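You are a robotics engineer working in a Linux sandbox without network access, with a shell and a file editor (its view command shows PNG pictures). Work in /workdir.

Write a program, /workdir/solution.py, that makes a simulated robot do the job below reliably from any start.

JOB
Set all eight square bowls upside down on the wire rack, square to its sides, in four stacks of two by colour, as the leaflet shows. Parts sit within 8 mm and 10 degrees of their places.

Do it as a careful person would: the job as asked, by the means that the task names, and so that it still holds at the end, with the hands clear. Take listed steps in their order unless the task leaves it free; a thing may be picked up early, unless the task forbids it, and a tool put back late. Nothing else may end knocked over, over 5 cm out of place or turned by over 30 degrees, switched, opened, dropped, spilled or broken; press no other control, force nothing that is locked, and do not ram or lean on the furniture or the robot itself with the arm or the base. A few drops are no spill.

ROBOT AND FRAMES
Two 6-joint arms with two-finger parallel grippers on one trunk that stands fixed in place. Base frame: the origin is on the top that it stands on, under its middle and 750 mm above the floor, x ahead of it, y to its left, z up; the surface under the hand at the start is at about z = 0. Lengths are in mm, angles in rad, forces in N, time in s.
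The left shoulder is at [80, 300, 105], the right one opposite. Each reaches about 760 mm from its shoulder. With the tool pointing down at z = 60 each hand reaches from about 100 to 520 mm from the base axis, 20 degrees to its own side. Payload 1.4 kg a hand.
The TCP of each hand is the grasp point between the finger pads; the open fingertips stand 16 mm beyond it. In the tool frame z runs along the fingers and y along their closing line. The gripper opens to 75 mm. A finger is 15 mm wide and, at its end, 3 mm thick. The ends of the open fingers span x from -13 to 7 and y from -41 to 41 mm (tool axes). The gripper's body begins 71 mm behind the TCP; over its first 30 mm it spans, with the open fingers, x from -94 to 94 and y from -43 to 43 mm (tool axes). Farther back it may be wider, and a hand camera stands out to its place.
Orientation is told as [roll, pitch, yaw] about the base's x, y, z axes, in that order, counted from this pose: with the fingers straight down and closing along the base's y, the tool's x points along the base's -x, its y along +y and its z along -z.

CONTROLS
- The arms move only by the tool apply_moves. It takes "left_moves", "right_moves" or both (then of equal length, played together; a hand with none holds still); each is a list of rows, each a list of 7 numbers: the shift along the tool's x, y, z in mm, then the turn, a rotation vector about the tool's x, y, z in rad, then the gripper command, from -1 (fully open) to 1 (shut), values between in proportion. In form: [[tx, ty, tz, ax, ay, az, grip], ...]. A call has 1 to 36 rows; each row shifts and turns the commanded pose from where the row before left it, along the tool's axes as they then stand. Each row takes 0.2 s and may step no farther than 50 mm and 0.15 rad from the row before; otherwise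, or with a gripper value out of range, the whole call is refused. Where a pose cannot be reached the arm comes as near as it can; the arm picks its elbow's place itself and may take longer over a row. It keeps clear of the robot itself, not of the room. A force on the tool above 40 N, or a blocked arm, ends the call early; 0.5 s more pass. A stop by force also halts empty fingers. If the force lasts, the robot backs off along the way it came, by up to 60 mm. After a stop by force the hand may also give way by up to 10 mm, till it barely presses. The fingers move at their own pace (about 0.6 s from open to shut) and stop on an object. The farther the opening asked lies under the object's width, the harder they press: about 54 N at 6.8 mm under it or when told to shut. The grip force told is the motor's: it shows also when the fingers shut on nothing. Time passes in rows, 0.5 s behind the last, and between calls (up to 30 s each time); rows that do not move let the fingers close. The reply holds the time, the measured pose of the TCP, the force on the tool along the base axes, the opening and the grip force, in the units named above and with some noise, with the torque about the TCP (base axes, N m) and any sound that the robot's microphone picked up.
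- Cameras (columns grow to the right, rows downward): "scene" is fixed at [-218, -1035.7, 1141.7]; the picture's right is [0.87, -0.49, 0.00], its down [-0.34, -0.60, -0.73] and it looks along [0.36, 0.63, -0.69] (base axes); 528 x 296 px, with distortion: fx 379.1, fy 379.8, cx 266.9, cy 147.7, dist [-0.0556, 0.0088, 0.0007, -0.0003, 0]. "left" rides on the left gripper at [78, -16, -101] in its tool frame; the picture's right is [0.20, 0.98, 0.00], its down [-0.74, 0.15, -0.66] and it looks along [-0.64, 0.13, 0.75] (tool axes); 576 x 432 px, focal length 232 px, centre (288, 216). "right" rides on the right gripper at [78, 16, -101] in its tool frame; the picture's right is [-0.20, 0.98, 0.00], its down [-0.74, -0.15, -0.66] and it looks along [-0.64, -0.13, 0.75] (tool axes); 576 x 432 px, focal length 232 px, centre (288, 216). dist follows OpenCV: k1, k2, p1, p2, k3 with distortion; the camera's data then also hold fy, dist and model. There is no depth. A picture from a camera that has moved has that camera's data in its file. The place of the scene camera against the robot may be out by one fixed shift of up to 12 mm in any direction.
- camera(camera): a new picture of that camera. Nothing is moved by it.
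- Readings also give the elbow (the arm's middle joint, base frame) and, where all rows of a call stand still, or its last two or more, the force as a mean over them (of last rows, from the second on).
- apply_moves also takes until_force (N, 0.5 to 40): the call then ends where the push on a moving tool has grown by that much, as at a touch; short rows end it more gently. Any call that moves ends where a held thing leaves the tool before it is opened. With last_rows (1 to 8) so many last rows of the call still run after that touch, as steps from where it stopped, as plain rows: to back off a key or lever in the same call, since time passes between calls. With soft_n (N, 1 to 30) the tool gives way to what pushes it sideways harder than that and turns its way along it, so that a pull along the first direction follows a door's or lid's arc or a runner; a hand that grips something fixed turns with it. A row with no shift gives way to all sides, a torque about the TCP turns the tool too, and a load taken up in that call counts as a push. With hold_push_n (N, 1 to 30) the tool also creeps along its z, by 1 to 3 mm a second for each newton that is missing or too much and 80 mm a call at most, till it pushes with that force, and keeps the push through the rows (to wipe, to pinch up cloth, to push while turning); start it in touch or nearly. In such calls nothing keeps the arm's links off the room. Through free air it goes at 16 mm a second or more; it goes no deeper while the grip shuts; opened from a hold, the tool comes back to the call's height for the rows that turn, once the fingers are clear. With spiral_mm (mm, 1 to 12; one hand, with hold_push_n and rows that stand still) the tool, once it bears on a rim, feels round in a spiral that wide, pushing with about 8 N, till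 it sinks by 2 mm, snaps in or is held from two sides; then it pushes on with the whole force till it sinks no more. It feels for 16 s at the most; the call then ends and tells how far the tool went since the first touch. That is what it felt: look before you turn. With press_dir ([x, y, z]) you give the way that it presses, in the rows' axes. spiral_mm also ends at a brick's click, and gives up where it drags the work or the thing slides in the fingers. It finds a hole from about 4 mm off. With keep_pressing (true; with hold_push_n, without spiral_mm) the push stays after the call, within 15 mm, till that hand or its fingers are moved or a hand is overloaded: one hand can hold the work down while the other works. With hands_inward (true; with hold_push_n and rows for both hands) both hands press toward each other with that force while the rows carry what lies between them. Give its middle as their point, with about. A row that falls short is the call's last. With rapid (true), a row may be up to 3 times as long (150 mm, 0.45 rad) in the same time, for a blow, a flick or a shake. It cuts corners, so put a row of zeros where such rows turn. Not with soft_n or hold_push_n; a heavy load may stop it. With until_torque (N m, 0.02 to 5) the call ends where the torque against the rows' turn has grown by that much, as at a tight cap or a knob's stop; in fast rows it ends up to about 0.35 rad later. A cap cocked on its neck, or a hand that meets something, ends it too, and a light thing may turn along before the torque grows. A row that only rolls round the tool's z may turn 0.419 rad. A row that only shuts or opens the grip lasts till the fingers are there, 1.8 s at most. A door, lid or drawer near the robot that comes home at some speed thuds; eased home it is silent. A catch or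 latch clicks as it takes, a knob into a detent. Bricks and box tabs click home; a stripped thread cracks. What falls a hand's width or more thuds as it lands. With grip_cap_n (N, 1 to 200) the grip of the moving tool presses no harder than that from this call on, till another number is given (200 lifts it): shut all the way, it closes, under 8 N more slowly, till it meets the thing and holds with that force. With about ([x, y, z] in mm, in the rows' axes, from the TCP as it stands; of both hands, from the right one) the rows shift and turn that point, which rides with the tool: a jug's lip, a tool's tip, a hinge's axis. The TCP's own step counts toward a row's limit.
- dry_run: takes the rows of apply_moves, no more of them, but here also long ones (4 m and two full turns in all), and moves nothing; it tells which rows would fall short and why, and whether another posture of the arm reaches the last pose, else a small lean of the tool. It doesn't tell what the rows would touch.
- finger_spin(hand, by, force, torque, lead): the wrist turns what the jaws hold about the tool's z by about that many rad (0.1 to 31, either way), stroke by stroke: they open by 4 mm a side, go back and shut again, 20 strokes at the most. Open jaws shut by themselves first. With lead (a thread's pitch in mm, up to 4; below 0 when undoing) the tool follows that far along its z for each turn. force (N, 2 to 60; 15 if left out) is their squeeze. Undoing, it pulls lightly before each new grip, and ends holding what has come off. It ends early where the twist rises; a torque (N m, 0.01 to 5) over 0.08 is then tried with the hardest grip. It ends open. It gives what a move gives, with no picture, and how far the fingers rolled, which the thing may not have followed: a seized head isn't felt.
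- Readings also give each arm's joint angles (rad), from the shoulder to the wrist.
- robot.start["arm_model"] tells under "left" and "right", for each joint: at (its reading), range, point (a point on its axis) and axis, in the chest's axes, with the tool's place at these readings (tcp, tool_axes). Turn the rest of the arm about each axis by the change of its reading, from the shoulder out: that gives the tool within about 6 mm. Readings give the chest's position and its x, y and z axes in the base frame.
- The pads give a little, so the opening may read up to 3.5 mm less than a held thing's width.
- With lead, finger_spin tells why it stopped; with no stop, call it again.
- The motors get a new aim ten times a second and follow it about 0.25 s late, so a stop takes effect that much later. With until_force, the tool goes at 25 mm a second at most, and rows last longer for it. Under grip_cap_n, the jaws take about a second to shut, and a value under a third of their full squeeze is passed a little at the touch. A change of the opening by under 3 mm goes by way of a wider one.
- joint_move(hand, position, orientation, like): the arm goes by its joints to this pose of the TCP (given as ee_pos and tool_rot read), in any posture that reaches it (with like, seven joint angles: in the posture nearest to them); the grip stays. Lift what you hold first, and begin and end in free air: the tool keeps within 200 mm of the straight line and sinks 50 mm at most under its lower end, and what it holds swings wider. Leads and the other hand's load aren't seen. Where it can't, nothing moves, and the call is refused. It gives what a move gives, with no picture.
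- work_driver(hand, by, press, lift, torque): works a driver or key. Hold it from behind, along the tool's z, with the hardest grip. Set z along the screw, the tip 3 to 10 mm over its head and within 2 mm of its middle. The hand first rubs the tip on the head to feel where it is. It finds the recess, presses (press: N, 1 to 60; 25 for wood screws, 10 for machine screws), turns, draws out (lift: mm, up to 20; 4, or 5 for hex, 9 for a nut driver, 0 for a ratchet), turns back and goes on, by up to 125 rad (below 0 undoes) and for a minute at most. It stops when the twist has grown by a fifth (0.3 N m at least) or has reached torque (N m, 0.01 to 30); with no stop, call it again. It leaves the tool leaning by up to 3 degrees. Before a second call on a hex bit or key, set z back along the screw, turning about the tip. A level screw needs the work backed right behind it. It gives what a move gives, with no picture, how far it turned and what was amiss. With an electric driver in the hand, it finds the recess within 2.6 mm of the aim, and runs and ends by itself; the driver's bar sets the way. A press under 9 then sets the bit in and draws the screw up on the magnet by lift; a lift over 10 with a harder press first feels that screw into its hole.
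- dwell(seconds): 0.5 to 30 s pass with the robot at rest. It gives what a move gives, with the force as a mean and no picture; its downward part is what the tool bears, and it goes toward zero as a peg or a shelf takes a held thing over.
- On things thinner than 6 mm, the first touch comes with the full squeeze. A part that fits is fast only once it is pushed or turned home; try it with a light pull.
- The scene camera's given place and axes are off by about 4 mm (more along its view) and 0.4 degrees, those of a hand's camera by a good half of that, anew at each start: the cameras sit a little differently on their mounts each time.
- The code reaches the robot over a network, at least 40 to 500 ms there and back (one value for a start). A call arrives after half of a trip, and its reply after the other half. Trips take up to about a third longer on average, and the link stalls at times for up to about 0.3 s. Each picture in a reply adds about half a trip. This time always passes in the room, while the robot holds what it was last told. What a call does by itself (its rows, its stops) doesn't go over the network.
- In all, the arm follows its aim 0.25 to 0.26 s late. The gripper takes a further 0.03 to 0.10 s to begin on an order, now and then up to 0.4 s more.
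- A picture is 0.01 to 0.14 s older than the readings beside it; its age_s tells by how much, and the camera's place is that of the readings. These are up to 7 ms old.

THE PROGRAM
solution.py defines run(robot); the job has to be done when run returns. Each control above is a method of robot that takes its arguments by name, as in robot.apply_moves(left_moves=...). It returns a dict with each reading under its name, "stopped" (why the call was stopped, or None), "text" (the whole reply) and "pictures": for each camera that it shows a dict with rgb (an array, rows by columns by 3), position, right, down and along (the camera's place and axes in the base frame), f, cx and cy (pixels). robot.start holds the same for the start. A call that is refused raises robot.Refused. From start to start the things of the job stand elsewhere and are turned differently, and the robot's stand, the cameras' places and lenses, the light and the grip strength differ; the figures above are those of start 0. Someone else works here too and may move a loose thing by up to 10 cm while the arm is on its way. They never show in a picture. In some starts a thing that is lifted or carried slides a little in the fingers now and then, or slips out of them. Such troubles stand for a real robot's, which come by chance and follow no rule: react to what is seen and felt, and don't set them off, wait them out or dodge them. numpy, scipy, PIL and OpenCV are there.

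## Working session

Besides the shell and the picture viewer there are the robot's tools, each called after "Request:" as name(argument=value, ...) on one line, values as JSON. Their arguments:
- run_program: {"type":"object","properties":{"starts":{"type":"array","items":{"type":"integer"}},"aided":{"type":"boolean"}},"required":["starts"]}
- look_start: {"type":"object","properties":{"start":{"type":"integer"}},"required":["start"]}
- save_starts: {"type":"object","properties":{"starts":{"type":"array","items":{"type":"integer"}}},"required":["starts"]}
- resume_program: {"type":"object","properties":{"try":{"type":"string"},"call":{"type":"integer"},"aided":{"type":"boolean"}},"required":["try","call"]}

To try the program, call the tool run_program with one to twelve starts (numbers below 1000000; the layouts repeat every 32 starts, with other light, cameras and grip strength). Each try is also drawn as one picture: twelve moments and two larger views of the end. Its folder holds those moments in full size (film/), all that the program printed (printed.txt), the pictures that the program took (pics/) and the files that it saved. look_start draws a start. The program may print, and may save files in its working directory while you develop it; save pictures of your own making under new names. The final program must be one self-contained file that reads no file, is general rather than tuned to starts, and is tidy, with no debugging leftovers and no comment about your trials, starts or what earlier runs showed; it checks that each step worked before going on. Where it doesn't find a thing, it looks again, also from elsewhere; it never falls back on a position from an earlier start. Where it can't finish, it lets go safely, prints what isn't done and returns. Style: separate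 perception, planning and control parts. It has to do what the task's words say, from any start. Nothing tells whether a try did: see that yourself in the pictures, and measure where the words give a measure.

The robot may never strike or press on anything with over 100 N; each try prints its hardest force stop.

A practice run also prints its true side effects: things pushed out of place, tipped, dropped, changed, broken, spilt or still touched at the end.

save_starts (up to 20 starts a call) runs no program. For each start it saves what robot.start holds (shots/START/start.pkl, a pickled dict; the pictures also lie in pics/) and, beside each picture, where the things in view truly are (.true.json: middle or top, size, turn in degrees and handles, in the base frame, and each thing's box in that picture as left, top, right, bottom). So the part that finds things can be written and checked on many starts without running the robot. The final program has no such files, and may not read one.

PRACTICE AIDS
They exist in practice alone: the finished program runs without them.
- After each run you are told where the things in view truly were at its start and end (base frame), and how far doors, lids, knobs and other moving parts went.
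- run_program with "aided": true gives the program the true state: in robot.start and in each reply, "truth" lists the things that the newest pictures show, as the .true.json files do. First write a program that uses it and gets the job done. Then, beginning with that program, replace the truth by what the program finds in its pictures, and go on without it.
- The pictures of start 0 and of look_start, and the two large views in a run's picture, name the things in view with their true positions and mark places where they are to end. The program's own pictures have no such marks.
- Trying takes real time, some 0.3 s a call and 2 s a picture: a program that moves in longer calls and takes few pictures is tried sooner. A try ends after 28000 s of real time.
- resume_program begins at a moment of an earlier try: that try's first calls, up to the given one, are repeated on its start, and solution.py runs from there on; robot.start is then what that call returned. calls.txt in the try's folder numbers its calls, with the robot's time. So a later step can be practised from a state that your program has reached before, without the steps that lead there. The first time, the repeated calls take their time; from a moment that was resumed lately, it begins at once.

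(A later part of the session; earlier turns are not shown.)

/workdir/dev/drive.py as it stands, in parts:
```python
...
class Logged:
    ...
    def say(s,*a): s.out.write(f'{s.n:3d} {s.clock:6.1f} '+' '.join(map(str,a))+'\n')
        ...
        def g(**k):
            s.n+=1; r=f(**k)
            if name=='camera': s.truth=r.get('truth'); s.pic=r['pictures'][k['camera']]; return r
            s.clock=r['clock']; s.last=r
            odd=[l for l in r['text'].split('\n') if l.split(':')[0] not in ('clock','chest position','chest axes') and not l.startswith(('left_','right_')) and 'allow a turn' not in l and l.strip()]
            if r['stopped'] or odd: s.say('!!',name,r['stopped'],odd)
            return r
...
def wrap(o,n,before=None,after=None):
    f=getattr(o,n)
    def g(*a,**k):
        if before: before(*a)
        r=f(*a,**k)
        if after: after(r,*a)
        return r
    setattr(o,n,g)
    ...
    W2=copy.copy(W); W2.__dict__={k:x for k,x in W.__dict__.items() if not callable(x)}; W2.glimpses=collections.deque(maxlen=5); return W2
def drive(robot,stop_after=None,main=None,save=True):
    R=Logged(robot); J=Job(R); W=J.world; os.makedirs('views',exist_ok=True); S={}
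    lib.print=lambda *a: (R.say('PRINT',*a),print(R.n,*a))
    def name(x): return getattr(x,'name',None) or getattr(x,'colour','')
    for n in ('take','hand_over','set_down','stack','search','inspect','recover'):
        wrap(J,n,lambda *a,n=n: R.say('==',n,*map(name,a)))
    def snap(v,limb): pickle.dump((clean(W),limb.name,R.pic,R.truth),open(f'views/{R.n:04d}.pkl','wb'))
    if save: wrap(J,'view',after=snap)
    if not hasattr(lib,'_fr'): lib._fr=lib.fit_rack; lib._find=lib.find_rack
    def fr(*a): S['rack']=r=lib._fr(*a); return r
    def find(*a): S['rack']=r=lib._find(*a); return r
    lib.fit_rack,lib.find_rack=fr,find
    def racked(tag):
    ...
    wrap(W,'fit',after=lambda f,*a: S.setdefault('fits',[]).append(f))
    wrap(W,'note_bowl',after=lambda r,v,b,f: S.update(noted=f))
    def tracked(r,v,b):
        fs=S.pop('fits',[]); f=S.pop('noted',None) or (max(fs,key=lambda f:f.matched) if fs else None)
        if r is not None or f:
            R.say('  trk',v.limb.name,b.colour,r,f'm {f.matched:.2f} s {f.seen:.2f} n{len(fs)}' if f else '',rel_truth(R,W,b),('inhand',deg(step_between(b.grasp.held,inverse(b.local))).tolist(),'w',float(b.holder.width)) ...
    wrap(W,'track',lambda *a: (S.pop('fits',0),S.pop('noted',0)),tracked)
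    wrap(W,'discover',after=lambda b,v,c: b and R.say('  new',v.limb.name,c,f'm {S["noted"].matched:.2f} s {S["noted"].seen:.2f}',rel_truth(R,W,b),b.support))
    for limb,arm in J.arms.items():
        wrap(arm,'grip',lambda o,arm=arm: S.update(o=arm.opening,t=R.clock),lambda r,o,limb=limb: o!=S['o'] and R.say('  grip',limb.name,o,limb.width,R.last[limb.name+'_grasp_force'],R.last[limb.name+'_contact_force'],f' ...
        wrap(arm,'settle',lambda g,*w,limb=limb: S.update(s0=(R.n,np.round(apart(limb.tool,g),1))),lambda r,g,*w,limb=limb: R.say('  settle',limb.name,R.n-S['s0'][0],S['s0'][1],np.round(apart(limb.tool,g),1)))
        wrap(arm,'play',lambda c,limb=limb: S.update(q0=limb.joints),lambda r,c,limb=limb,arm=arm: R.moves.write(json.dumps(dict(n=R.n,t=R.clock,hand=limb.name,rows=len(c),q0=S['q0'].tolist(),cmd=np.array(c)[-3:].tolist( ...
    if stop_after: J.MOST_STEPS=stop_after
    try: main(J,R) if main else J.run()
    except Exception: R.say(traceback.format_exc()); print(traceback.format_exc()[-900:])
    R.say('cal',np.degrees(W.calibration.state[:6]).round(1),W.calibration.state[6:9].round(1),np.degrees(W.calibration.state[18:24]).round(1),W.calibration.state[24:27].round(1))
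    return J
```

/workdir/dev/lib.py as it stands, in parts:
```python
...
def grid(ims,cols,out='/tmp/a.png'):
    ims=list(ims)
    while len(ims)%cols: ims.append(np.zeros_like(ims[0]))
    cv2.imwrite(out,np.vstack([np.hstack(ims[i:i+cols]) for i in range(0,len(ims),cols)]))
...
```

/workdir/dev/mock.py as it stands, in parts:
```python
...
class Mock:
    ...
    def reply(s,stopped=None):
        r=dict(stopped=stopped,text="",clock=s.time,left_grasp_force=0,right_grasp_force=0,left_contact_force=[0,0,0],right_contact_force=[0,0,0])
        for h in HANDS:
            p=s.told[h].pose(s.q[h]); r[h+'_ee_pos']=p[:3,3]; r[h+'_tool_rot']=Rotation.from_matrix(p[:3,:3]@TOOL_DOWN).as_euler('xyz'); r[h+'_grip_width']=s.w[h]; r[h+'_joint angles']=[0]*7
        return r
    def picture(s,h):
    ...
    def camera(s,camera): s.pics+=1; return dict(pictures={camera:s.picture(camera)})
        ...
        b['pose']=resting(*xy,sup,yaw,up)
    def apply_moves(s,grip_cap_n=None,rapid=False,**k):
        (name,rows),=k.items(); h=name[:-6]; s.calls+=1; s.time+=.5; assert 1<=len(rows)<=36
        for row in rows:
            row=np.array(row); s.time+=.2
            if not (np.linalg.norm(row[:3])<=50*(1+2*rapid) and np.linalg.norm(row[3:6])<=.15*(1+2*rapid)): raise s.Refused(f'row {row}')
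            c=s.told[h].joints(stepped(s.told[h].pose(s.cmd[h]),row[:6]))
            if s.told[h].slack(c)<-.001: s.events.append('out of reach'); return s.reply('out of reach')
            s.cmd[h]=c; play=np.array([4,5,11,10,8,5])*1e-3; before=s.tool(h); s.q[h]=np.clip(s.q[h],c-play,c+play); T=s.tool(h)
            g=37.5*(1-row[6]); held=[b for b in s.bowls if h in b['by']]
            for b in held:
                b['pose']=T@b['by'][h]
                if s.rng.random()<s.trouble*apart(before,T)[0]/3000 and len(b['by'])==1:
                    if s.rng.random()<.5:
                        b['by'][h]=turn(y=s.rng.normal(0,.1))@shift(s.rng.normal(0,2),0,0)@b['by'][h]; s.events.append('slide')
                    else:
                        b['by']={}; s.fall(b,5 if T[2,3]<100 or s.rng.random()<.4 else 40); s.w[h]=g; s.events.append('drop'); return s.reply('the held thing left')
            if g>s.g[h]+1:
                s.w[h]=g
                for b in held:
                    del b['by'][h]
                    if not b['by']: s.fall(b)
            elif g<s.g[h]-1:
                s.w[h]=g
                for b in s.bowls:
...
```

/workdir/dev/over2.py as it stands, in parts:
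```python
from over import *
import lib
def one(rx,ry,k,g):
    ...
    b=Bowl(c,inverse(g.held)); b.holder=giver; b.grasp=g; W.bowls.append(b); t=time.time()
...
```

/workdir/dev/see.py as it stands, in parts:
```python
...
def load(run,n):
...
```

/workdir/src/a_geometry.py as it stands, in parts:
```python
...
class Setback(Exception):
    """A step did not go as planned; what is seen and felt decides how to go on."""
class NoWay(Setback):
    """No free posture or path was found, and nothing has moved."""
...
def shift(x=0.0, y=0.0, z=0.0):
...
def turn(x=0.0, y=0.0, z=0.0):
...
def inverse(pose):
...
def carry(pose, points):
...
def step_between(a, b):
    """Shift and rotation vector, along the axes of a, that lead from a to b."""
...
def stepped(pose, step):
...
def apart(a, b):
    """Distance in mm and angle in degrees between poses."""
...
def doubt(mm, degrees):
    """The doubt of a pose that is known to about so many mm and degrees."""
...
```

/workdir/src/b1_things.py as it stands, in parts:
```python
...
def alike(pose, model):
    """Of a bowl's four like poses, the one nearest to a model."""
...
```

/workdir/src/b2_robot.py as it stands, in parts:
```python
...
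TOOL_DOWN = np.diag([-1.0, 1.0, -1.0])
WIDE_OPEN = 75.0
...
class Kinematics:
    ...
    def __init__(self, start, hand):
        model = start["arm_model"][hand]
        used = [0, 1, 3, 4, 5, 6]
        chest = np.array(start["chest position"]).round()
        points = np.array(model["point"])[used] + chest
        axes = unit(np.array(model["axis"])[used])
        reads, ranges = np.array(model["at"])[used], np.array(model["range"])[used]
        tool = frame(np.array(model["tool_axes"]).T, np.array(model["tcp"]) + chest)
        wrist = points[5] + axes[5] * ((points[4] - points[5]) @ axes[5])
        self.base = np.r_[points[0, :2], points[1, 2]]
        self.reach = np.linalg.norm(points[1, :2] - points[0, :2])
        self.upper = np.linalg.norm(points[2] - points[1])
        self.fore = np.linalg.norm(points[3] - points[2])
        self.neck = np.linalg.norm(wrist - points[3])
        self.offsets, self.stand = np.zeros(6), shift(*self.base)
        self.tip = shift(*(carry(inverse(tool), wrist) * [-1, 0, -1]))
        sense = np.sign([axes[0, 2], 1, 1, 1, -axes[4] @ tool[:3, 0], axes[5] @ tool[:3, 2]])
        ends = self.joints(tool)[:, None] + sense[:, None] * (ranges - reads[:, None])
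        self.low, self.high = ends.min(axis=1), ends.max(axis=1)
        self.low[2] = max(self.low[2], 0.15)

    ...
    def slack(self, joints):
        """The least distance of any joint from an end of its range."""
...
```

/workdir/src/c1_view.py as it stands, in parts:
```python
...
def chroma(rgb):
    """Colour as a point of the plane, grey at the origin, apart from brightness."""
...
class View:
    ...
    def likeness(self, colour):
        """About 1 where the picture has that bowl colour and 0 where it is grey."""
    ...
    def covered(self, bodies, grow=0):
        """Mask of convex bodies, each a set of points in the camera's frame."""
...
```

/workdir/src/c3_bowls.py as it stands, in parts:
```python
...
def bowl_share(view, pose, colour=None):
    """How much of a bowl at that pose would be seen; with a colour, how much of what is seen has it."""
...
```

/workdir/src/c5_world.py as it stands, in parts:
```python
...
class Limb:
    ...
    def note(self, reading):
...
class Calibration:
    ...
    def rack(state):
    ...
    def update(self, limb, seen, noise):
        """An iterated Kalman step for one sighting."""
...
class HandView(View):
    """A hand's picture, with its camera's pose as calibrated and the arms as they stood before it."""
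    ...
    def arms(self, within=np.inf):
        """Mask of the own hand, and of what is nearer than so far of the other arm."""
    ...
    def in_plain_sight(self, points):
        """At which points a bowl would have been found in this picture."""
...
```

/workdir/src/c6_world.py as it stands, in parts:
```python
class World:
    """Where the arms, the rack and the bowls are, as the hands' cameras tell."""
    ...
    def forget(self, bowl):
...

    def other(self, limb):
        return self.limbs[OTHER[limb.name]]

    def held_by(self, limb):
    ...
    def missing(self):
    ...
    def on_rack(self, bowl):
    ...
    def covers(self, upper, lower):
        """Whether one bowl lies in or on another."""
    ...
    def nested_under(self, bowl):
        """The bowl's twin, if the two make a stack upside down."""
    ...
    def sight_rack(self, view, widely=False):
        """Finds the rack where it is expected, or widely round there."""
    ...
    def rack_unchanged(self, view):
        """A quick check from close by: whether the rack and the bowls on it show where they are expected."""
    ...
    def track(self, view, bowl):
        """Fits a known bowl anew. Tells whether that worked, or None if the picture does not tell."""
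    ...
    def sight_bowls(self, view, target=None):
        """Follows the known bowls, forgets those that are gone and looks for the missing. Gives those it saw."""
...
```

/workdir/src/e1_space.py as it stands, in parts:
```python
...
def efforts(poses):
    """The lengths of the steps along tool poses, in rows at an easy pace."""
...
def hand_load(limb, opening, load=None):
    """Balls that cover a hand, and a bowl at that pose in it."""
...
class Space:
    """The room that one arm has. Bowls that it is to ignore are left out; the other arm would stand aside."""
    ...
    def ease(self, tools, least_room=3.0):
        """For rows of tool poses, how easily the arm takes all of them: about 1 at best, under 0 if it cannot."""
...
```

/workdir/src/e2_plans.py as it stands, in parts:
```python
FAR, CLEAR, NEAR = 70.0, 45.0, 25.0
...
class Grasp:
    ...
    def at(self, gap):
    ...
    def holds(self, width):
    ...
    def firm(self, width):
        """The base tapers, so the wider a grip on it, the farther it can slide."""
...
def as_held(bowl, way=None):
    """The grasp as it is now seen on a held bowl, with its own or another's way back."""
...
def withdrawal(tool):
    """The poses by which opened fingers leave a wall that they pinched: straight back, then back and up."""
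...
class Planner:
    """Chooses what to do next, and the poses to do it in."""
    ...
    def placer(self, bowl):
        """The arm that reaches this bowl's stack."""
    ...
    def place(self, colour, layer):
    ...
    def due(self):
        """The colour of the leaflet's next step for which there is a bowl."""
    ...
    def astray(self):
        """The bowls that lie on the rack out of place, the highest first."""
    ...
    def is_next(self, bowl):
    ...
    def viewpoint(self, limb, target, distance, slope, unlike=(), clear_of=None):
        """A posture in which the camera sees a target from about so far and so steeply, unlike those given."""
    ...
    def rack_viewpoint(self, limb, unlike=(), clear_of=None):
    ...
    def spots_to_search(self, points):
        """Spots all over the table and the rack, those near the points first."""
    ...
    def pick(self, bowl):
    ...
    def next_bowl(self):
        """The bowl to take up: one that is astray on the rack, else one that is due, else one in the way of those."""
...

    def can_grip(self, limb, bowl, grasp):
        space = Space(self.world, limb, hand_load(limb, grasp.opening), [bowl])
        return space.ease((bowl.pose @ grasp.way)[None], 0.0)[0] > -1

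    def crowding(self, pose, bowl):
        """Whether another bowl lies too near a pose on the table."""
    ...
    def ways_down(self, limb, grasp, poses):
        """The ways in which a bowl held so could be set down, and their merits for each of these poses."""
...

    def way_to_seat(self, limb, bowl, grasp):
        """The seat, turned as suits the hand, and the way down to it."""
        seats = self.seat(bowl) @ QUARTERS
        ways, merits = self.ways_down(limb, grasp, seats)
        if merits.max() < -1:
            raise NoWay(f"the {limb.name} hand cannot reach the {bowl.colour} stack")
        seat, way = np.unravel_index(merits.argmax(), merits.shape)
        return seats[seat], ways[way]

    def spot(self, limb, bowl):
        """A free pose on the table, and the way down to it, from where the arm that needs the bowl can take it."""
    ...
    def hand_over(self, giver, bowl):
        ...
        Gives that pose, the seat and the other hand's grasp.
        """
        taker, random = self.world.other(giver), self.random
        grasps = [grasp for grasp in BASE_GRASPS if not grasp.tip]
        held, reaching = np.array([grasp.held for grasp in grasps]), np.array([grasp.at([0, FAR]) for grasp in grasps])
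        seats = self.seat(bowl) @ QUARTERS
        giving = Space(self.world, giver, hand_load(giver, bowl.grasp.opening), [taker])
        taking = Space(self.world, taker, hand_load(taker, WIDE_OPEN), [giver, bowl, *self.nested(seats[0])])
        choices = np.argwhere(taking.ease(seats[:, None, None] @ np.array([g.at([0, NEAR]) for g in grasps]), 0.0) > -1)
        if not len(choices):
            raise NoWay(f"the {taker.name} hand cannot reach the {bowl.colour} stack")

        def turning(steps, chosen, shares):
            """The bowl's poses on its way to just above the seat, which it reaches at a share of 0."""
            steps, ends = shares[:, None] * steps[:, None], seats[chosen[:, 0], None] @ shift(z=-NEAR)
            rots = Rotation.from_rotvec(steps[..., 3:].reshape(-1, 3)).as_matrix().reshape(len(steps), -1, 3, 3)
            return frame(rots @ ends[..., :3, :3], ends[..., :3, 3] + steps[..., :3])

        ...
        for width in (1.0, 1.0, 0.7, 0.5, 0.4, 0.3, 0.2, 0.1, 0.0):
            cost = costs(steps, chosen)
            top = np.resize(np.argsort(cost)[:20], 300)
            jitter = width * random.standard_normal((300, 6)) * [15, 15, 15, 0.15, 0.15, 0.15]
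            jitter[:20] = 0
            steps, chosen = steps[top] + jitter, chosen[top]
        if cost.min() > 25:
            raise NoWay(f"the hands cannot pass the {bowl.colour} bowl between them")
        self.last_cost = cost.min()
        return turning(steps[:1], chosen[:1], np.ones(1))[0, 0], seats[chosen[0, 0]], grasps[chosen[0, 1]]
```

```bash
cd /workdir; cat > src/g1_arm.py <<'X'
# ----------------------------------------------------------------------------
# Control
# ----------------------------------------------------------------------------

SLOW, BRISK = 0.4, 1.5
SPEEDING_UP = 0.45


def straight(limb, *goals):
    """Postures that take a tool along straight lines."""
    shares = np.linspace(0, 1, 7)[1:, None]
    lines = [stepped(a, shares * step_between(a, b)) for a, b in zip((limb.tool, *goals), goals)]
    path = limb.model.joints(np.concatenate(lines))
    if np.isnan(path).any() or limb.model.slack(path[-1]) < -0.02:
        raise Setback(f"the {limb.name} arm cannot reach that far")
    return path


def timed(limb, path, paces, wait=0):
    """A posture for each row: after so many still rows through a path, each stretch at its pace, easing in and out."""
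    path = np.vstack([limb.joints, path])
    fine = np.vstack([np.linspace(a, b, 6, endpoint=False) for a, b in zip(path, path[1:])] + [path[-1]])
    lengths = efforts(limb.told.pose(fine)) + 1e-6
    marks = np.r_[0, np.cumsum(lengths)]
    limits = np.r_[0, np.repeat(np.broadcast_to(paces, len(path) - 1), 6)[:-1], 0]
    speeds = np.sqrt((limits ** 2 + 2 * SPEEDING_UP * np.abs(marks[:, None] - marks)).min(axis=1))
    times = np.r_[0, np.cumsum(2 * lengths / (speeds[1:] + speeds[:-1]))]
    ticks = np.r_[np.zeros(wait), np.linspace(0, times[-1], int(times[-1]) + 2)[1:]]
    return np.array([np.interp(ticks, times, joint) for joint in fine.T]).T


class Drive:
    """Moves the arms. The command leads the joints by their sag and play, so that they arrive in spite of both."""

    PLAY = np.array([3, 4, 8, 7, 5, 4]) * 1e-3
    MOST_ROWS = 36

    def __init__(self, robot, world):
        self.robot, self.world = robot, world
        self.commands = {}
        self.sags = {limb: np.zeros(6) for limb in world.limbs.values()}
        self.openings = {limb: WIDE_OPEN for limb in world.limbs.values()}

    def call(self, control, **arguments):
        """Calls a control. After any mishap the commanded poses count as unknown."""
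        commands, self.commands = self.commands, {}
        try:
            reply = getattr(self.robot, control)(**arguments)
        except self.robot.Refused as refusal:
            raise Setback(f"a move was refused: {refusal}") from None
        for limb in self.world.limbs.values():
            limb.note(reply)
            if f"({limb.name} hand): the held thing left" in reply["text"]:
                self.world.drop(limb)
        if reply["stopped"]:
            raise Setback(reply["stopped"])
        if "out of reach" not in reply["text"]:
            self.commands = commands

    def command(self, limb):
        """The commanded posture, from which rows count. If it is not known, a move to where the hand is sets it."""
        if limb not in self.commands:
            joints = np.clip(limb.joints + self.sags[limb], limb.told.low + 0.005, limb.told.high - 0.005)
            pose = limb.told.pose(joints)
            rot = pose[:3, :3] @ TOOL_DOWN
            yaw = np.arctan2(rot[1, 0], rot[0, 0])
            rest = turn(z=-yaw)[:3, :3] @ rot
            angles = [np.arctan2(-rest[1, 2], rest[1, 1]), np.arctan2(-rest[2, 0], rest[0, 0]), yaw]
            try:
                self.call("joint_move", hand=limb.name, position=pose[:3, 3].tolist(),
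                          orientation=[float(angle) for angle in angles], like=limb.angles)
            except Setback as setback:
                print(setback)
                joints = limb.joints
            self.commands[limb] = joints
        return self.commands[limb]

    def play(self, commands):
        """Commands the postures of one arm or both, each a row."""
        for first in range(0, max(map(len, commands.values())), self.MOST_ROWS):
            moves, ends, rapid = {}, {}, False
            for limb, postures in commands.items():
                postures = np.clip(postures[first:][:self.MOST_ROWS], limb.told.low + 0.005, limb.told.high - 0.005)
                poses = limb.told.pose(np.vstack([self.command(limb), postures]))
                grip = 1 - 2 * self.openings[limb] / WIDE_OPEN
                moves[limb.name + "_moves"] = [step.tolist() + [grip] for step in step_between(poses[:-1], poses[1:])]
                ends[limb], rapid = postures[-1], rapid or bool(efforts(poses).max() > 1.3)
            self.commands.update(ends)
            self.call("apply_moves", **moves, rapid=rapid)
            for limb, end in ends.items():
                if np.abs(end - limb.joints).max() > 0.15:
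                    self.commands = {}
                    raise Setback(f"the {limb.name} arm did not follow")

    def steer(self, paths):
        """Brings the joints of one arm or both to postures, each a row, and learns how they sag at the last."""
        commands, headings = {}, {}
        count = max(map(len, paths.values()))
        for limb, path in paths.items():
            lead, heading, last = self.command(limb) - limb.joints, np.zeros(6), path[0]
            commands[limb], last = [], limb.joints
            for posture in np.pad(path, ((0, count - len(path)), (0, 0)), "edge"):
                heading = np.where(np.abs(posture - last) > 3e-4, np.sign(posture - last), heading)
                commands[limb].append(posture + np.where(heading == 0, lead, self.sags[limb] + self.PLAY * heading))
                headings[limb], last = heading, posture
        self.play(commands)
        for limb, heading in headings.items():
            if limb in self.commands:
                sag = np.clip(self.commands[limb] - limb.joints - self.PLAY * heading, -0.03, 0.03)
                self.sags[limb] = np.where(heading == 0, self.sags[limb], sag)

    def follow(self, limb, path, paces=BRISK):
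        self.command(limb)
        self.steer({limb: timed(limb, path, paces)})

    def glide(self, limb, *goals):
        self.follow(limb, straight(limb, *goals), SLOW)

    def settle(self, limb, goal, within, tries=3):
        """Works a tool up to a pose near by."""
        for _ in range(tries):
            if max(apart(limb.tool, goal)) > within:
                self.steer({limb: limb.model.joints(goal)[None]})

    def grip(self, limb, opening):
        if opening != self.openings[limb]:
            command, self.openings[limb] = self.command(limb), opening
            self.play({limb: [command]})

    def part(self, giver, opening, away, taker, goal):
        """In one go, one hand opens and draws away, and the other moves on as soon as it is free."""
        paths = {giver: timed(giver, straight(giver, *away), BRISK, wait=1),
                 taker: timed(taker, straight(taker, goal), BRISK, wait=4)}
        self.openings[giver] = opening
        self.steer(paths)
X
sed -i 's/            lead, heading, last = self.command(limb) - limb.joints, np.zeros(6), path\[0\]/            lead, heading = self.command(limb) - limb.joints, np.zeros(6)/' src/g1_arm.py
cat > src/g2_job.py <<'X'
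class Job:
    """Does the job step by step, each chosen from what is known of the world at that moment."""

    MOST_STEPS, MOST_SEARCH_LOOKS = 120, 160

    def __init__(self, robot):
        self.robot = robot
        self.world = World(robot.start)
        self.planner = Planner(self.world)
        self.drive = Drive(robot, self.world)
        self.limbs = list(self.world.limbs.values())
        self.grasps, self.ways_out = {}, {}
        self.search_from = [limb.tool[:3, 3] for limb in self.limbs]
        self.search_looks, self.inspected = 0, False

    def way_out(self, limb):
        """What is left of the straight way by which a hand leaves a tight place."""
        way = self.ways_out[limb]
        passed = len(way) > 1 and apart(limb.tool, way[-1])[0] < apart(way[0], way[-1])[0]
        return way[1:] if passed else way

    def back_out(self, limb):
        way = self.way_out(limb)
        del self.ways_out[limb]
        self.drive.glide(limb, *way)

    def travel(self, limb, joints):
        if limb in self.ways_out:
            leaving = straight(limb, *self.way_out(limb))
            route = self.planner.route(limb, leaving[-1], joints)
            del self.ways_out[limb]
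            paces = np.repeat([1.5 * SLOW, BRISK], [len(leaving), len(route)])
            self.drive.follow(limb, np.vstack([leaving, route]), paces)
        elif np.abs(joints - limb.joints).max() > 0.03:
            self.drive.follow(limb, self.planner.route(limb, limb.joints, joints))

    def come_near(self, limb, pose, grasp):
        """Goes to where the last, straight stretch to a bowl's pose begins."""
        self.travel(limb, limb.model.joints(pose @ grasp.at(FAR)))
        self.ways_out[limb] = list(pose @ grasp.at([NEAR, FAR]))

    def make_room(self, limb, tools=None):
        """Folds the other arm away, clear of these poses of the tool."""
        other = self.world.other(limb)
        postures = limb.joints if tools is None else np.vstack([limb.joints, limb.model.joints(tools)])
        self.travel(other, self.planner.rest(other, postures))

    def view(self, limb):
        return HandView(self.robot.camera(camera=limb.name)["pictures"][limb.name], limb, self.world.other(limb))

    def look(self, limb, bowl=None):
        """Takes a picture, and tells whether a bowl was found in it."""
        return bowl in self.world.sight_bowls(self.view(limb), bowl)

    def watch(self, limb, unlike=(), clear_of=None):
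        """Finds the rack and what is on it, from another place if the first does not show it."""
        unlike = list(unlike)
        for _ in range(4):
            self.travel(limb, self.planner.rack_viewpoint(limb, unlike, clear_of))
            view = self.view(limb)
            if self.world.sight_rack(view) or self.world.sight_rack(view, widely=True):
                self.world.sight_bowls(view)
                return
            unlike.append(limb.joints)
        raise Setback("the rack is not to be seen")

    def calibrate(self):
        """Lets each hand see the rack in several postures."""
        for limb in self.limbs:
            self.drive.follow(limb, RESTS[limb.name][:1])
        for limb in self.limbs:
            postures = []
            self.make_room(limb)
            for _ in range(4):
                self.watch(limb, unlike=postures)
                postures.append(limb.joints)

    def inspect(self):
        """Looks at the rack with both hands, the one that is farther ahead first."""
        for limb in sorted(self.limbs, key=lambda limb: -limb.tool[0, 3]):
            self.watch(limb)
        self.inspected = True

    def search(self):
        """Looks the table over, from where the missing bowls are likeliest outward."""
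        world, postures = self.world, []
        for _ in range(2):
            spots = self.planner.spots_to_search(self.search_from)
            while len(spots) and world.missing() and self.search_looks < self.MOST_SEARCH_LOOKS:
                limb = world.limbs["left" if spots[0, 1] > 0 else "right"]
                self.make_room(limb)
                try:
                    self.travel(limb, self.planner.viewpoint(limb, spots[0], 340, 1.05, postures))
                except NoWay:
                    spots = spots[1:]
                    continue
                postures.append(limb.joints)
                view = self.view(limb)
                self.search_looks += 1
                if spots[0, 2] > DECK:
                    world.sight_rack(view)
                world.sight_bowls(view)
                spots = spots[1:][~view.in_plain_sight(spots[1:])]
        self.search_from = []

    def approach(self, limb, bowl, grasp):
        """Brings the open fingers round a bowl, looking twice on the way. Gives the bowl's pose."""
        pose = bowl.pose
        self.drive.grip(limb, grasp.opening)
        self.come_near(limb, pose, grasp)
        for gap, leeway in ((NEAR, 16), (0.0, 7)):
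            if not self.look(limb, bowl):
                bowl.misses += 1
                if bowl.misses > 2 and bowl.holder is None and bowl in self.world.bowls:
                    self.world.forget(bowl)
                raise Setback(f"the {bowl.colour} bowl is not seen where it was")
            planned, pose = pose, alike(bowl.pose, pose)
            if max(apart(pose, planned)) > leeway:
                raise Setback(f"the {bowl.colour} bowl lies elsewhere than planned")
            self.ways_out[limb][0] = pose @ grasp.at(NEAR)
            self.drive.glide(limb, pose @ grasp.at(gap))
            if gap or not grasp.by_base:
                self.drive.settle(limb, pose @ grasp.at(gap), 2.0)
        return pose

    def grip(self, limb, bowl, grasp):
        """Closes the fingers on a bowl; a grip on the base that feels shallow is taken again, deeper."""
        pose = self.approach(limb, bowl, grasp)
        self.grasps[limb] = grasp
        for deeper in (2.5, 5.0, None):
            self.drive.grip(limb, grasp.closing)
            if grasp.firm(limb.width) or not deeper and grasp.holds(limb.width - 2.5):
                bowl.local, bowl.holder, bowl.grasp = inverse(grasp.held), limb, grasp
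                bowl.support, bowl.placed, bowl.tried, bowl.misses = None, False, [], 0
                return
            self.drive.grip(limb, grasp.opening)
            if not (grasp.by_base and deeper):
                break
            self.drive.glide(limb, pose @ grasp.at(-deeper))
        raise Setback(f"the fingers found no hold on the {bowl.colour} bowl")

    def check_hold(self, limb, bowl):
        """Feels and sees how a bowl sits in the fingers, and gives the picture."""
        if not bowl.grasp.holds(limb.width):
            raise Setback(f"the {bowl.colour} bowl has slipped")
        view = self.view(limb)
        self.world.track(view, bowl)
        return view

    def check_seat(self, limb, bowl, seat):
        """Sees that a held bowl can still go to its seat, and gives that as it is now."""
        if not self.world.rack_unchanged(self.check_hold(limb, bowl)):
            self.watch(self.world.other(limb), clear_of=limb.joints)
        planned, seat = seat, alike(self.planner.seat(bowl), seat)
        if not self.planner.is_next(bowl) or max(apart(planned, seat)) > 8:
            raise Setback("what is on the rack has shifted")
        return seat

    def take(self, bowl):
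        """Takes up a bowl that lies on the table or on the rack."""
        limb, grasp = self.planner.pick(bowl)
        bowl.tried.append(grasp)
        self.make_room(limb, bowl.pose @ grasp.way)
        self.inspected = self.inspected and not self.world.on_rack(bowl)
        self.grip(limb, bowl, grasp)
        self.back_out(limb)
        self.check_hold(limb, bowl)

    def let_go(self, limb, bowl, pose):
        """Opens the fingers on a bowl that is just above that pose. A base that sticks in them is twisted free."""
        grasp, tool = bowl.grasp, limb.tool
        for twist in (0.25, -0.25, 0.35, -0.35):
            held, bowl.local, bowl.holder, bowl.doubt, bowl.sightings = bowl.local, pose, None, doubt(3, 4), 0
            self.drive.grip(limb, grasp.opening)
            if not grasp.by_base:
                return
            self.drive.glide(limb, self.ways_out[limb][0])
            self.drive.grip(limb, grasp.closing)
            if not grasp.holds(limb.width):
                return
            print(f"the {bowl.colour} bowl sticks in the open fingers")
            bowl.local, bowl.holder = held, limb
            self.drive.glide(limb, tool)
            self.drive.grip(limb, grasp.opening)
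            self.drive.glide(limb, tool @ turn(y=twist), tool)
        raise Setback(f"the {bowl.colour} bowl does not come off")

    def set_down(self, limb, bowl):
        """Sets a held bowl on the table, for the hand that needs it."""
        pose, way = self.planner.spot(limb, bowl)
        self.make_room(limb, pose @ way.way)
        self.come_near(limb, pose, way)
        self.world.sight_bowls(self.check_hold(limb, bowl))
        if self.planner.crowding(pose, bowl):
            raise Setback("something is in the way on the table")
        self.drive.glide(limb, *pose @ as_held(bowl, way).at([NEAR, 3.0]))
        self.let_go(limb, bowl, pose)
        self.back_out(limb)
        bowl.support = 0.0
        self.look(limb, bowl)

    def lower(self, limb, bowl, seat, way):
        """Lets a bowl that hangs above its seat down on it, and looks at the outcome."""
        self.inspected = False
        self.ways_out[limb] = list(seat @ way.at([NEAR, FAR]))
        seat, way = self.check_seat(limb, bowl, seat), as_held(bowl, way)
        if max(apart(seat @ way.at(NEAR), self.ways_out[limb][0])) > 16:
            raise Setback(f"the {bowl.colour} bowl has slid in the fingers")
        self.ways_out[limb][0] = seat @ way.at(NEAR)
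        goal = seat @ shift(z=-8.0 if self.planner.stack(bowl.colour) else -5.0) @ way.tool
        self.drive.glide(limb, shift(z=14) @ goal, goal)
        self.drive.settle(limb, goal, 2.5, tries=2)
        self.let_go(limb, bowl, seat)
        self.inspect()

    def stack(self, limb, bowl):
        """Carries a bowl by its base to its seat."""
        seat, way = self.planner.way_to_seat(limb, as_held(bowl), self.planner.seat(bowl) @ QUARTERS)
        self.make_room(limb, seat @ way.way)
        self.come_near(limb, seat, way)
        self.drive.glide(limb, seat @ way.at(CLEAR))
        self.lower(limb, bowl, seat, way)

    def present(self, limb, bowl, pose, seat):
        """Holds a pinched bowl out at a pose above its seat, after a look from higher up."""
        planned = pose @ inverse(bowl.local)
        self.make_room(limb, planned)
        self.travel(limb, limb.model.joints(shift(z=CLEAR) @ planned))
        self.check_seat(limb, bowl, seat)
        tool = pose @ inverse(bowl.local)
        if max(apart(tool, planned)) > 7:
            raise Setback(f"the {bowl.colour} bowl has slid in the fingers")
        self.ways_out[limb] = [limb.tool]
        self.drive.glide(limb, tool)
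        self.drive.settle(limb, tool, 3.0)

    def hand_over(self, giver, bowl):
        """Passes a pinched bowl to the other hand. Its grip on the base is slight, so it has only a short way to go."""
        taker, pinch = self.world.other(giver), bowl.grasp
        pose, seat, grasp = self.planner.hand_over(giver, bowl)
        _, way = self.planner.way_to_seat(taker, grasp, seat[None])
        bowl.tried.append(grasp)
        self.present(giver, bowl, pose, seat)
        self.inspected = False
        self.grip(taker, bowl, grasp)
        self.ways_out = {taker: self.ways_out[taker][-1:], giver: withdrawal(giver.tool)}
        self.drive.part(giver, pinch.opening, self.ways_out[giver], taker, seat @ shift(z=-NEAR) @ grasp.held)
        del self.ways_out[giver]
        self.lower(taker, bowl, seat, way)

    def pass_on(self, bowl):
        """Takes a held bowl to its place if it can go there now, else to the table."""
        by_placer = bowl.holder is self.planner.placer(bowl)
        if self.planner.is_next(bowl) and bowl.grasp.by_base == by_placer and len(bowl.tried) < 4:
            try:
                return (self.stack if by_placer else self.hand_over)(bowl.holder, bowl)
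            except NoWay as setback:
                print(setback)
                self.recover()
        if bowl.holder is not None and bowl in self.world.bowls:
            self.set_down(bowl.holder, bowl)

    def step(self):
        """Does what is next; tells whether there was anything."""
        world, planner = self.world, self.planner
        held = [bowl for bowl in world.bowls if bowl.holder is not None]
        self.search_from += world.lost
        world.lost = []
        if held:
            self.pass_on(held[0])
        elif not self.inspected:
            self.inspect()
        elif world.missing() and self.search_from:
            self.search()
        elif planner.astray() or planner.due():
            self.take(planner.next_bowl())
        else:
            return False
        return True

    def recover(self):
        """After a setback: notes what has dropped, and gets the hands out of tight places."""
        for limb, grasp in self.grasps.items():
            if not grasp.holds(limb.width):
                self.world.drop(limb)
            if self.world.held_by(limb) is None:
                self.drive.grip(limb, grasp.opening)
        self.inspected = self.inspected and not self.world.lost
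        for limb in list(self.ways_out):
            self.back_out(limb)

    def attempt(self, action):
        """Does something and recovers if it fails; gives its result, or True after a setback."""
        try:
            return action()
        except Setback as setback:
            print(setback)
        for _ in range(3):
            try:
                self.recover()
                break
            except Setback as setback:
                print(setback)
        return True

    def finish(self):
        for bowl in self.world.bowls:
            if bowl.holder is not None:
                self.attempt(lambda: self.set_down(bowl.holder, bowl))
        for limb in self.limbs:
            self.attempt(lambda: self.make_room(limb))
        undone = ORDER if self.world.rack is None else self.planner.undone()
        for colour, layer in undone:
            print(f"not done: the {('lower', 'upper')[layer]} {colour} bowl is not in its place")
        if not undone:
            print("all eight bowls are in their places")

    def run(self):
        for _ in range(3):
            if not self.attempt(self.calibrate):
                self.inspected = True
                break
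        for _ in range(self.MOST_STEPS):
            if self.world.rack is None or not self.attempt(self.step):
                break
        self.finish()


def run(robot):
    Job(robot).run()
X
python - <<'X'
import re
def sub(f,a,b):
    s=open(f).read(); assert s.count(a)==1,(f,a,s.count(a)); open(f,'w').write(s.replace(a,b))
sub('src/b2_robot.py','max(self.low[2], 0.15)','max(self.low[2], 0.3)')
sub('src/c6_world.py','''    def other(self, limb):''','''    def drop(self, limb):
        """Notes that a hand holds nothing."""
        bowl = self.held_by(limb)
        if bowl is not None:
            print(f"the {bowl.colour} bowl has slipped from the {limb.name} hand")
            self.forget(bowl)

    def other(self, limb):''')
sub('src/e2_plans.py','''    def way_to_seat(self, limb, bowl, grasp):
        """The seat, turned as suits the hand, and the way down to it."""
        seats = self.seat(bowl) @ QUARTERS
        ways, merits = self.ways_down(limb, grasp, seats)
        if merits.max() < -1:
            raise NoWay(f"the {limb.name} hand cannot reach the {bowl.colour} stack")''','''    def way_to_seat(self, limb, grasp, seats):
        """Of a seat's like poses the one that suits the hand, and the way down to it."""
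        ways, merits = self.ways_down(limb, grasp, seats)
        if merits.max() < -1:
            raise NoWay(f"the {limb.name} hand cannot reach the stack")''')
sub('src/e2_plans.py','''        choices = np.argwhere(taking.ease(seats[:, None, None] @ np.array([g.at([0, NEAR]) for g in grasps]), 0.0) > -1)
''','''        choices = np.argwhere(np.array([self.ways_down(taker, g, seats)[1].max(axis=1) for g in grasps]).T > -1)
''')
sub('src/e2_plans.py','''        self.last_cost = cost.min()
''','''        self.last_cost = cost.min()
''')
sub('src/e2_plans.py','''    def can_grip(self, limb, bowl, grasp):
        space = Space(self.world, limb, hand_load(limb, grasp.opening), [bowl])
        return space.ease((bowl.pose @ grasp.way)[None], 0.0)[0] > -1

''','')
# dev driver
s=open('dev/drive.py').read()
a=s.index("    for limb,arm in J.arms.items():"); b=s.index("    if stop_after:")
s=s[:a]+'''    D=J.drive
    wrap(D,'grip',lambda l,o: S.update(o=D.openings[l],t=R.clock),lambda r,l,o: o!=S['o'] and R.say('  grip',l.name,o,l.width,R.last[l.name+'_grasp_force'],R.last[l.name+'_contact_force'],f'{R.clock-S["t"]:.1f}s'))
    wrap(D,'part',lambda *a: S.update(t=R.clock),lambda r,g,o,away,l,goal: R.say('  part',l.name,l.width,R.last[l.name+'_grasp_force'],np.round(apart(l.tool,goal),1),f'{R.clock-S["t"]:.1f}s'))
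    wrap(D,'settle',lambda l,g,*w: S.update(s0=(R.n,np.round(apart(l.tool,g),1))),lambda r,l,g,*w: R.say('  settle',l.name,R.n-S['s0'][0],S['s0'][1],np.round(apart(l.tool,g),1),R.last[l.name+'_contact_force']))
    def played(r,cs):
        for l,c in cs.items(): R.moves.write(json.dumps(dict(n=R.n,t=R.clock,hand=l.name,rows=len(c),q0=S['q0'][l].tolist(),cmd=np.array(c)[-3:].tolist(),q=l.joints.tolist(),sag=D.sags[l].tolist(),w=float(l.width),held=W.held_by(l) is not None,force=list(map(float,R.last[l.name+'_contact_force']))))+'\\n')
    wrap(D,'play',lambda cs: S.update(q0={l:l.joints for l in cs}),played)
    P=J.planner
    wrap(P,'hand_over',after=lambda r,*a: R.say('  plan',f'tilt {np.degrees(np.arccos(r[0][2,2])):.0f}',(r[0]-r[1])[:3,3].round(),f'turn {apart(r[0],r[1])[1]:.0f}'))
    def late(*a):
        if R.clock>limit: raise KeyboardInterrupt
    wrap(J,'view',late)
'''+s[b:]
s=s.replace("def drive(robot,stop_after=None,main=None,save=True):","def drive(robot,stop_after=None,main=None,save=True,limit=1300):").replace("    except Exception: R.say","    except KeyboardInterrupt: lib.print('dev time limit')\n    except Exception: R.say").replace("'take','hand_over','set_down','stack',","'take','hand_over','set_down','stack','lower',")
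open('dev/drive.py','w').write(s)
s=open('dev/mock.py').read()
a=s.index("    def apply_moves(")
s=s[:a]+s[a:].replace('''        (name,rows),=k.items(); h=name[:-6]; s.calls+=1; s.time+=.5; assert 1<=len(rows)<=36
        for row in rows:
            row=np.array(row); s.time+=.2
''','''        s.calls+=1; s.time+=.5; assert len({len(r) for r in k.values()})==1 and all(1<=len(r)<=36 for r in k.values())
        for h,row in [(n[:-6],r) for rs in zip(*k.values()) for n,r in zip(k,rs)]:
            row=np.array(row); s.time+=.2/len(k)
''').replace("return s.reply('the held thing left')","return s.reply(f'stopped ({h} hand): the held thing left')")
s=s.replace('text="",','text=stopped or "",')
open('dev/mock.py','w').write(s)
X
cat dev/over.py | head -20; cd dev; time python over2.py "[(383,-38),(383,62)]"
```

```text
from lib import *
def setup(rx,ry,k):
    W=World(shot(0)); W.rack=shift(rx,ry); P=Planner(W)
    for c,l in ORDER[:k]:
        b=Bowl(c,P.place(c,l),doubt(1,1),DECK+l*NESTING); b.placed=True; W.bowls.append(b)
    W.bowls.append(Bowl('blue',resting(470,400,0,0,True))); W.bowls.append(Bowl('blue',resting(430,-400,0,0,True)))
    return W,P
RIM=BOWL_SHAPE[-64::2]
def explore(rx,ry,k,slant,side,tslant,rng,N=6000,tw=1.0):
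    W,P=setup(rx,ry,k); c,l=ORDER[k]; seat=P.place(c,l); taker=W.limbs['left' if STACKS[c][1]>0 else 'right']; giver=W.other(taker)
    g=base_grasps(tslant)[0]; taking=Space(W,taker,hand_load(taker,75),[giver]); giving=Space(W,giver,hand_load(giver,20),[taker])
    seats=seat@QUARTERS; e=Space(W,taker,hand_load(taker,75),[giver]+P.nested(seat)).ease(seats[:,None]@g.at([0,25]),0); seat=seats[e.argmax()]
    pin=np.array([q@shift(0,44.5,18)@turn(x=-.3)@frame(TOOL_DOWN)@turn(z=side)@turn(y=slant) for q in QUARTERS])
    def merit(x,q,v=False):
        B=shift(*x[:,:3].T)@shift(*seat[:3,3])@turn(*x[:,3:].T)@frame(seat[:3,:3])
        jg=giver.model.joints(B@pin[q]); jt=taker.model.joints(B[:,None]@g.at([0,60]))
        sl=np.minimum(giver.model.slack(jg),taker.model.slack(jt).min(-1)); m=-200+50*np.minimum(sl,0)-np.linalg.norm(x[:,:3],axis=1)/100; ok=np.flatnonzero(sl>.06)
        if len(ok):
            rg=giving.room(jg[ok]); rt=taking.room(jt[ok]).min(-1)
            bt=gap_between(taker.model.balls(jt[ok,0],taking.on_hand),giver.model.balls(jg[ok],giving.on_hand))
383 -38 side0: .1 -.25 -.6 | sidepi
b 0  8.0 114° z 48 d  3 a 66 |  8.2 113° z 48 d  3 a 69 |  8.2 117° z 50 d  4 a 73 |  8.1 114° z 50 d  2 a 68 |  8.1 113° z 48 d  4 a 67 |  7.7 120° z 49 d  1 a 63
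p 0  8.6 117° z 50 d  8 a 83 |  8.6 118° z 51 d 10 a 83 |  8.2 120° z 48 d 17 a 69 |  8.2 115° z 49 d  3 a 71 |  8.3 118° z 50 d  6 a 76 |  8.7 117° z 51 d 13 a 80
g 0  7.6 119° z 49 d  4 a 63 |  7.6 124° z 50 d  7 a 69 |  7.6 123° z 48 d  6 a 69 |  7.4 124° z 51 d  5 a 60 |  7.6 120° z 48 d  4 a 66 |  7.4 122° z 49 d  6 a 60
y 0  7.8 120° z 52 d  7 a 60 |  8.5 115° z 52 d  7 a 72 |  8.0 127° z 57 d 14 a 60 |  8.1 117° z 49 d  2 a 70 |  8.1 119° z 49 d  5 a 71 |  7.8 124° z 49 d 17 a 64
b 1  9.8 124° z 88 d 11 a 57 | 10.3 120° z 87 d 21 a 63 | 10.5 125° z 95 d 12 a 65 | 10.0 123° z 87 d 14 a 62 | 10.3 123° z 94 d 12 a 58 |  9.9 126° z 94 d  8 a 55
p 1 10.4 120° z 89 d 17 a 65 | 10.4 124° z 89 d 28 a 62 | 10.1 124° z 92 d 14 a 57 | 10.1 122° z 89 d 15 a 58 | 10.7 125° z 97 d 13 a 66 | 10.7 126° z 97 d 11 a 73
g 1  9.5 128° z 90 d  8 a 54 |  9.7 129° z 86 d 17 a 67 |  9.6 135° z 96 d  3 a 59 |  9.8 127° z 88 d 13 a 65 |  9.9 122° z 86 d 17 a 59 |  9.7 130° z 92 d 25 a 53
y 1  9.3 130° z 88 d  8 a 52 | 10.1 127° z 89 d 19 a 64 |  9.6 129° z 86 d 23 a 56 |  9.5 127° z 87 d 14 a 55 |  9.5 129° z 80 d 26 a 62 |  9.8 128° z 88 d 14 a 61
383 62 side0: .1 -.25 -.6 | sidepi
b 0  8.0 115° z 48 d  2 a 67 |  8.3 117° z 48 d  6 a 76 | 14.1  95° z101 d 44 a 86 |  8.3 112° z 49 d  5 a 71 |  8.2 111° z 48 d  2 a 69 |  7.6 120° z 49 d  5 a 62
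p 0  8.6 112° z 55 d  7 a 69 |  8.8 108° z 52 d  3 a 72 |  8.7 110° z 51 d  8 a 75 |  8.2 118° z 52 d  6 a 71 |  8.6 113° z 48 d 13 a 73 |  9.0 111° z 56 d  3 a 73
g 0  8.0 121° z 49 d  8 a 71 |  8.0 119° z 49 d  8 a 70 |  8.0 129° z 63 d 15 a 60 |  7.7 122° z 50 d  4 a 68 |  7.9 116° z 49 d  4 a 65 |  7.6 122° z 51 d  3 a 60
y 0  8.7 111° z 54 d  9 a 71 |  8.8 108° z 52 d  3 a 72 |  8.8 107° z 51 d  3 a 73 |  8.0 118° z 50 d  4 a 69 |  8.0 124° z 51 d 17 a 72 |  8.5 130° z 59 d 34 a 63
b 1  9.9 129° z 95 d  6 a 54 | 10.7 123° z 93 d 15 a 69 | 12.3 128° z116 d 40 a 72 | 10.4 126° z 95 d 30 a 56 | 10.4 124° z 92 d 18 a 61 |  9.8 124° z 87 d 21 a 56
p 1 10.0 123° z 86 d 19 a 63 | 10.0 120° z 86 d 17 a 60 | 10.1 122° z 88 d 21 a 59 |  9.9 122° z 86 d 16 a 58 | 10.2 120° z 87 d 18 a 63 | 10.2 124° z 89 d 18 a 65
g 1  9.9 127° z 81 d 23 a 67 |  9.7 127° z 78 d 30 a 65 |  8.8 134° z 83 d 13 a 53 |  9.2 130° z 82 d 18 a 57 | 10.0 125° z 77 d 34 a 68 |  9.3 130° z 85 d 19 a 55
y 1  9.9 125° z 92 d 10 a 59 | 10.2 121° z 90 d 16 a 59 | 10.2 126° z 96 d 11 a 57 |  9.6 126° z 87 d 17 a 57 |  9.9 130° z 92 d 16 a 65 | 10.0 129° z 93 d 16 a 63
real	1m21.860s
user	1m16.059s
sys	0m5.913s
```

```bash
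cd /workdir; cd dev; (V=1 python mock.py 0 > /tmp/m0.txt 2>&1 &  V=1 python mock.py 3 > /tmp/m3.txt 2>&1; wait); cut -c1-300 /tmp/m0.txt | tail -25; cut -c1-300 /tmp/m3.txt | tail -25; grep -E "hover|==|part|plan" /tmp/mock0/trace.txt | head -40
```

```text
318 all eight bowls are in their places
== 0 [2.2 0.2] robot 473s calls 219 pics 99 cpu 70 least 6.8 []
40 the blue bowl lies elsewhere than planned
346 all eight bowls are in their places
== 3 [1.9 0.1] robot 548s calls 238 pics 108 cpu 72 least 8.6 []
 21   35.9 == search
 29   50.0 == take blue
 39   59.7 == hand_over left blue
 39   59.7   plan tilt 116 [ 2.  5. 50.] turn 73
 41   66.8   hover left True 0.159 seen 0.42 [ 0.5 -0.3  0.5 -0.2  0.1  0.1] [379.35 -40.38   0.  ]
 49   77.8   part right 73.1 0 [0.7 0.1] 3.5s
 49   77.8 == lower right blue  
 50   77.8   hover right True 0.232 seen 0.33 [ 0.1 -0.2  0.3 -0.2  0.   0.1] [379.08 -40.37   0.  ]
 54   81.4 == inspect
 58   87.6 == take pink
 68  101.7 == hand_over right pink
 68  101.7   plan tilt 118 [-15.   2.  53.] turn 79
 70  108.0   hover right True 0.149 seen 0.34 [-0.4 -1.4  1.1 -0.1 -0.   0.1] [379.15 -40.34   0.  ]
 79  119.9   part left 73.1 0 [0.6 0.1] 3.7s
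 79  119.9 == lower left pink  
 80  119.9   hover left True 0.195 seen 0.21 [ 0.2  0.5  0.3 -0.1  0.1  0. ] [378.95 -40.16   0.  ]
 84  123.5 == inspect
 88  129.5 == take green
 98  144.6 == hand_over left green
 98  144.6   plan tilt 124 [-3.  2. 52.] turn 66
100  150.5   hover left True 0.161 seen 0.23 [-0.3 -0.3  0.4 -0.   0.1 -0. ] [378.92 -40.04   0.  ]
109  162.2   part right 73.1 0 [1.5 0.1] 3.5s
109  162.2 == lower right green  
110  162.2   hover right True 0.129 seen 0.08 [ 0.2  0.  -0.  -0.  -0.  -0.1] [378.95 -40.05   0.  ]
114  165.8 == inspect
118  171.8 == take yellow
128  186.5 == hand_over right yellow
128  186.5   plan tilt 113 [ 1.  5. 52.] turn 75
130  193.2   hover right True 0.146 seen 0.20 [ 0.3 -0.5  1.1  0.  -0.   0. ] [378.93 -40.03   0.  ]
139  205.3   part left 73.1 0 [0.7 0.2] 3.7s
139  205.3 == lower left yellow  
140  205.3   hover left True 0.207 seen 0.24 [ 0.1  0.1  0.1 -0.1  0.   0. ] [378.87 -40.01   0.  ]
144  208.9 == inspect
148  214.5 == take blue
157  226.1 == set_down right blue
163  236.3 == take blue
173  252.2 == hand_over left blue
173  252.2   plan tilt 126 [ -5. -11.  94.] turn 65
175  257.9   hover left True 0.092 seen 0.17 [ 0.1 -0.1  0.2 -0.1  0.   0. ] [378.79 -39.95   0.  ]
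184  269.4   part right 73.1 0 [0.7 0.1] 3.5s
```

```bash
cd /workdir/dev; ls -d ../runs/01[6-9]* ../runs/02* | tr '\n' ' '; cat > chroma.py <<'X'
from see import *
rng=np.random.default_rng(0)
runs=sorted(glob.glob('/workdir/runs/021*')+glob.glob('/workdir/runs/022*')+glob.glob('/workdir/runs/023*'))
runs=[r for r in runs if os.path.isdir(r+'/views')]
out={}
for r in runs:
    fs=sorted(glob.glob(r+'/views/*.pkl'))[8:130:2]; D={c:[] for c in [*COLOURS,'bg']}
    for f in fs:
        W,l,v,tr=load(os.path.basename(r),int(f[-8:-4]))
        if W.rack is None: continue
        allb=np.zeros_like(v.hidden)
        for b in W.bowls:
            allb|=v.covered([v.own(b.body)],14)
            X=inverse(v.pose)@b.pose
            if X[2,3]<60 or np.linalg.norm(X[:3,3])>480 or any(W.covers(u,b) for u in W.bowls): continue
            inner=W.nested_under(b); fit=W.fit(v,b,doubt(4,3),[inner],BOWL_SHAPE if inner is None else PAIR_SHAPE)
            if fit.seen<.5 or fit.matched<.55 or apart(fit.pose,X)[0]>8 or bowl_share(v,fit.pose,b.colour)<.5: continue
            m=cv2.erode(v.covered([carry(fit.pose,BOWL_SHAPE)]),np.ones((7,7)))&(cv2.dilate(v.hidden,np.ones((7,7)))==0)
            p=np.c_[v.chroma[m>0],v.soft[m>0].max(1)]
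            if len(p): D[b.colour].append(p[rng.integers(len(p),size=400)])
        m=(allb==0)&(v.arms()==0); p=np.c_[v.chroma[m],v.soft[m].max(1)]; D['bg'].append(p[rng.integers(len(p),size=2000)])
    out[r]={c:np.vstack(x) for c,x in D.items() if x}
pickle.dump(out,open('/tmp/chroma.pkl','wb'))
X
cat > chroma2.py <<'X'
from lib import *
out=pickle.load(open('/tmp/chroma.pkl','rb')); ims=[]; N=380
C={'pink':(160,120,255),'yellow':(0,220,255),'green':(0,220,0),'blue':(255,140,0)}
g=(np.stack(np.meshgrid(np.arange(N),np.arange(N)),-1)/N*2-1)*[1,-1]
class V(View):
    def __init__(s): s.chroma=g.astype('f4'); s._likeness={}
for part in (0,1):
  for r,D in out.items():
    im=np.zeros((N,N,3))
    for c,p in D.items():
        if (c=='bg')!=part: continue
        h=np.histogram2d(-p[:,1],p[:,0],N//2,[[-1,1]]*2)[0]; h=cv2.resize(np.log1p(h)/4,(N,N),interpolation=0).clip(0,1)
        im+=h[...,None]*C.get(c,(255,255,255))
    im=im.clip(0,255).astype('u1'); v=V()
    for c in C: cv2.drawContours(im,cv2.findContours((v.likeness(c)>.35).astype('u1'),1,1)[0],-1,C[c],1)
    ims.append(im)
grid(ims,len(out))
X
python chroma.py && python chroma2.py
```

```text
../runs/016_start1 ../runs/016_start2 ../runs/016_start3 ../runs/017_start4 ../runs/017_start5 ../runs/017_start6 ../runs/017_start7 ../runs/017_start8 ../runs/017_start9 ../runs/018_start1 ../runs/018_start3 ../runs/018_start6 ../runs/018_start8 ../runs/019_start0 ../runs/019_start1 ../runs/019_start3 ../runs/019_start4 ../runs/019_start5 ../runs/019_start9 ../runs/020_start2 ../runs/020_start4 ../runs/020_start5 ../runs/020_start9 ../runs/021_start1 ../runs/021_start3 ../runs/021_start4 ../runs/021_start5 
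```

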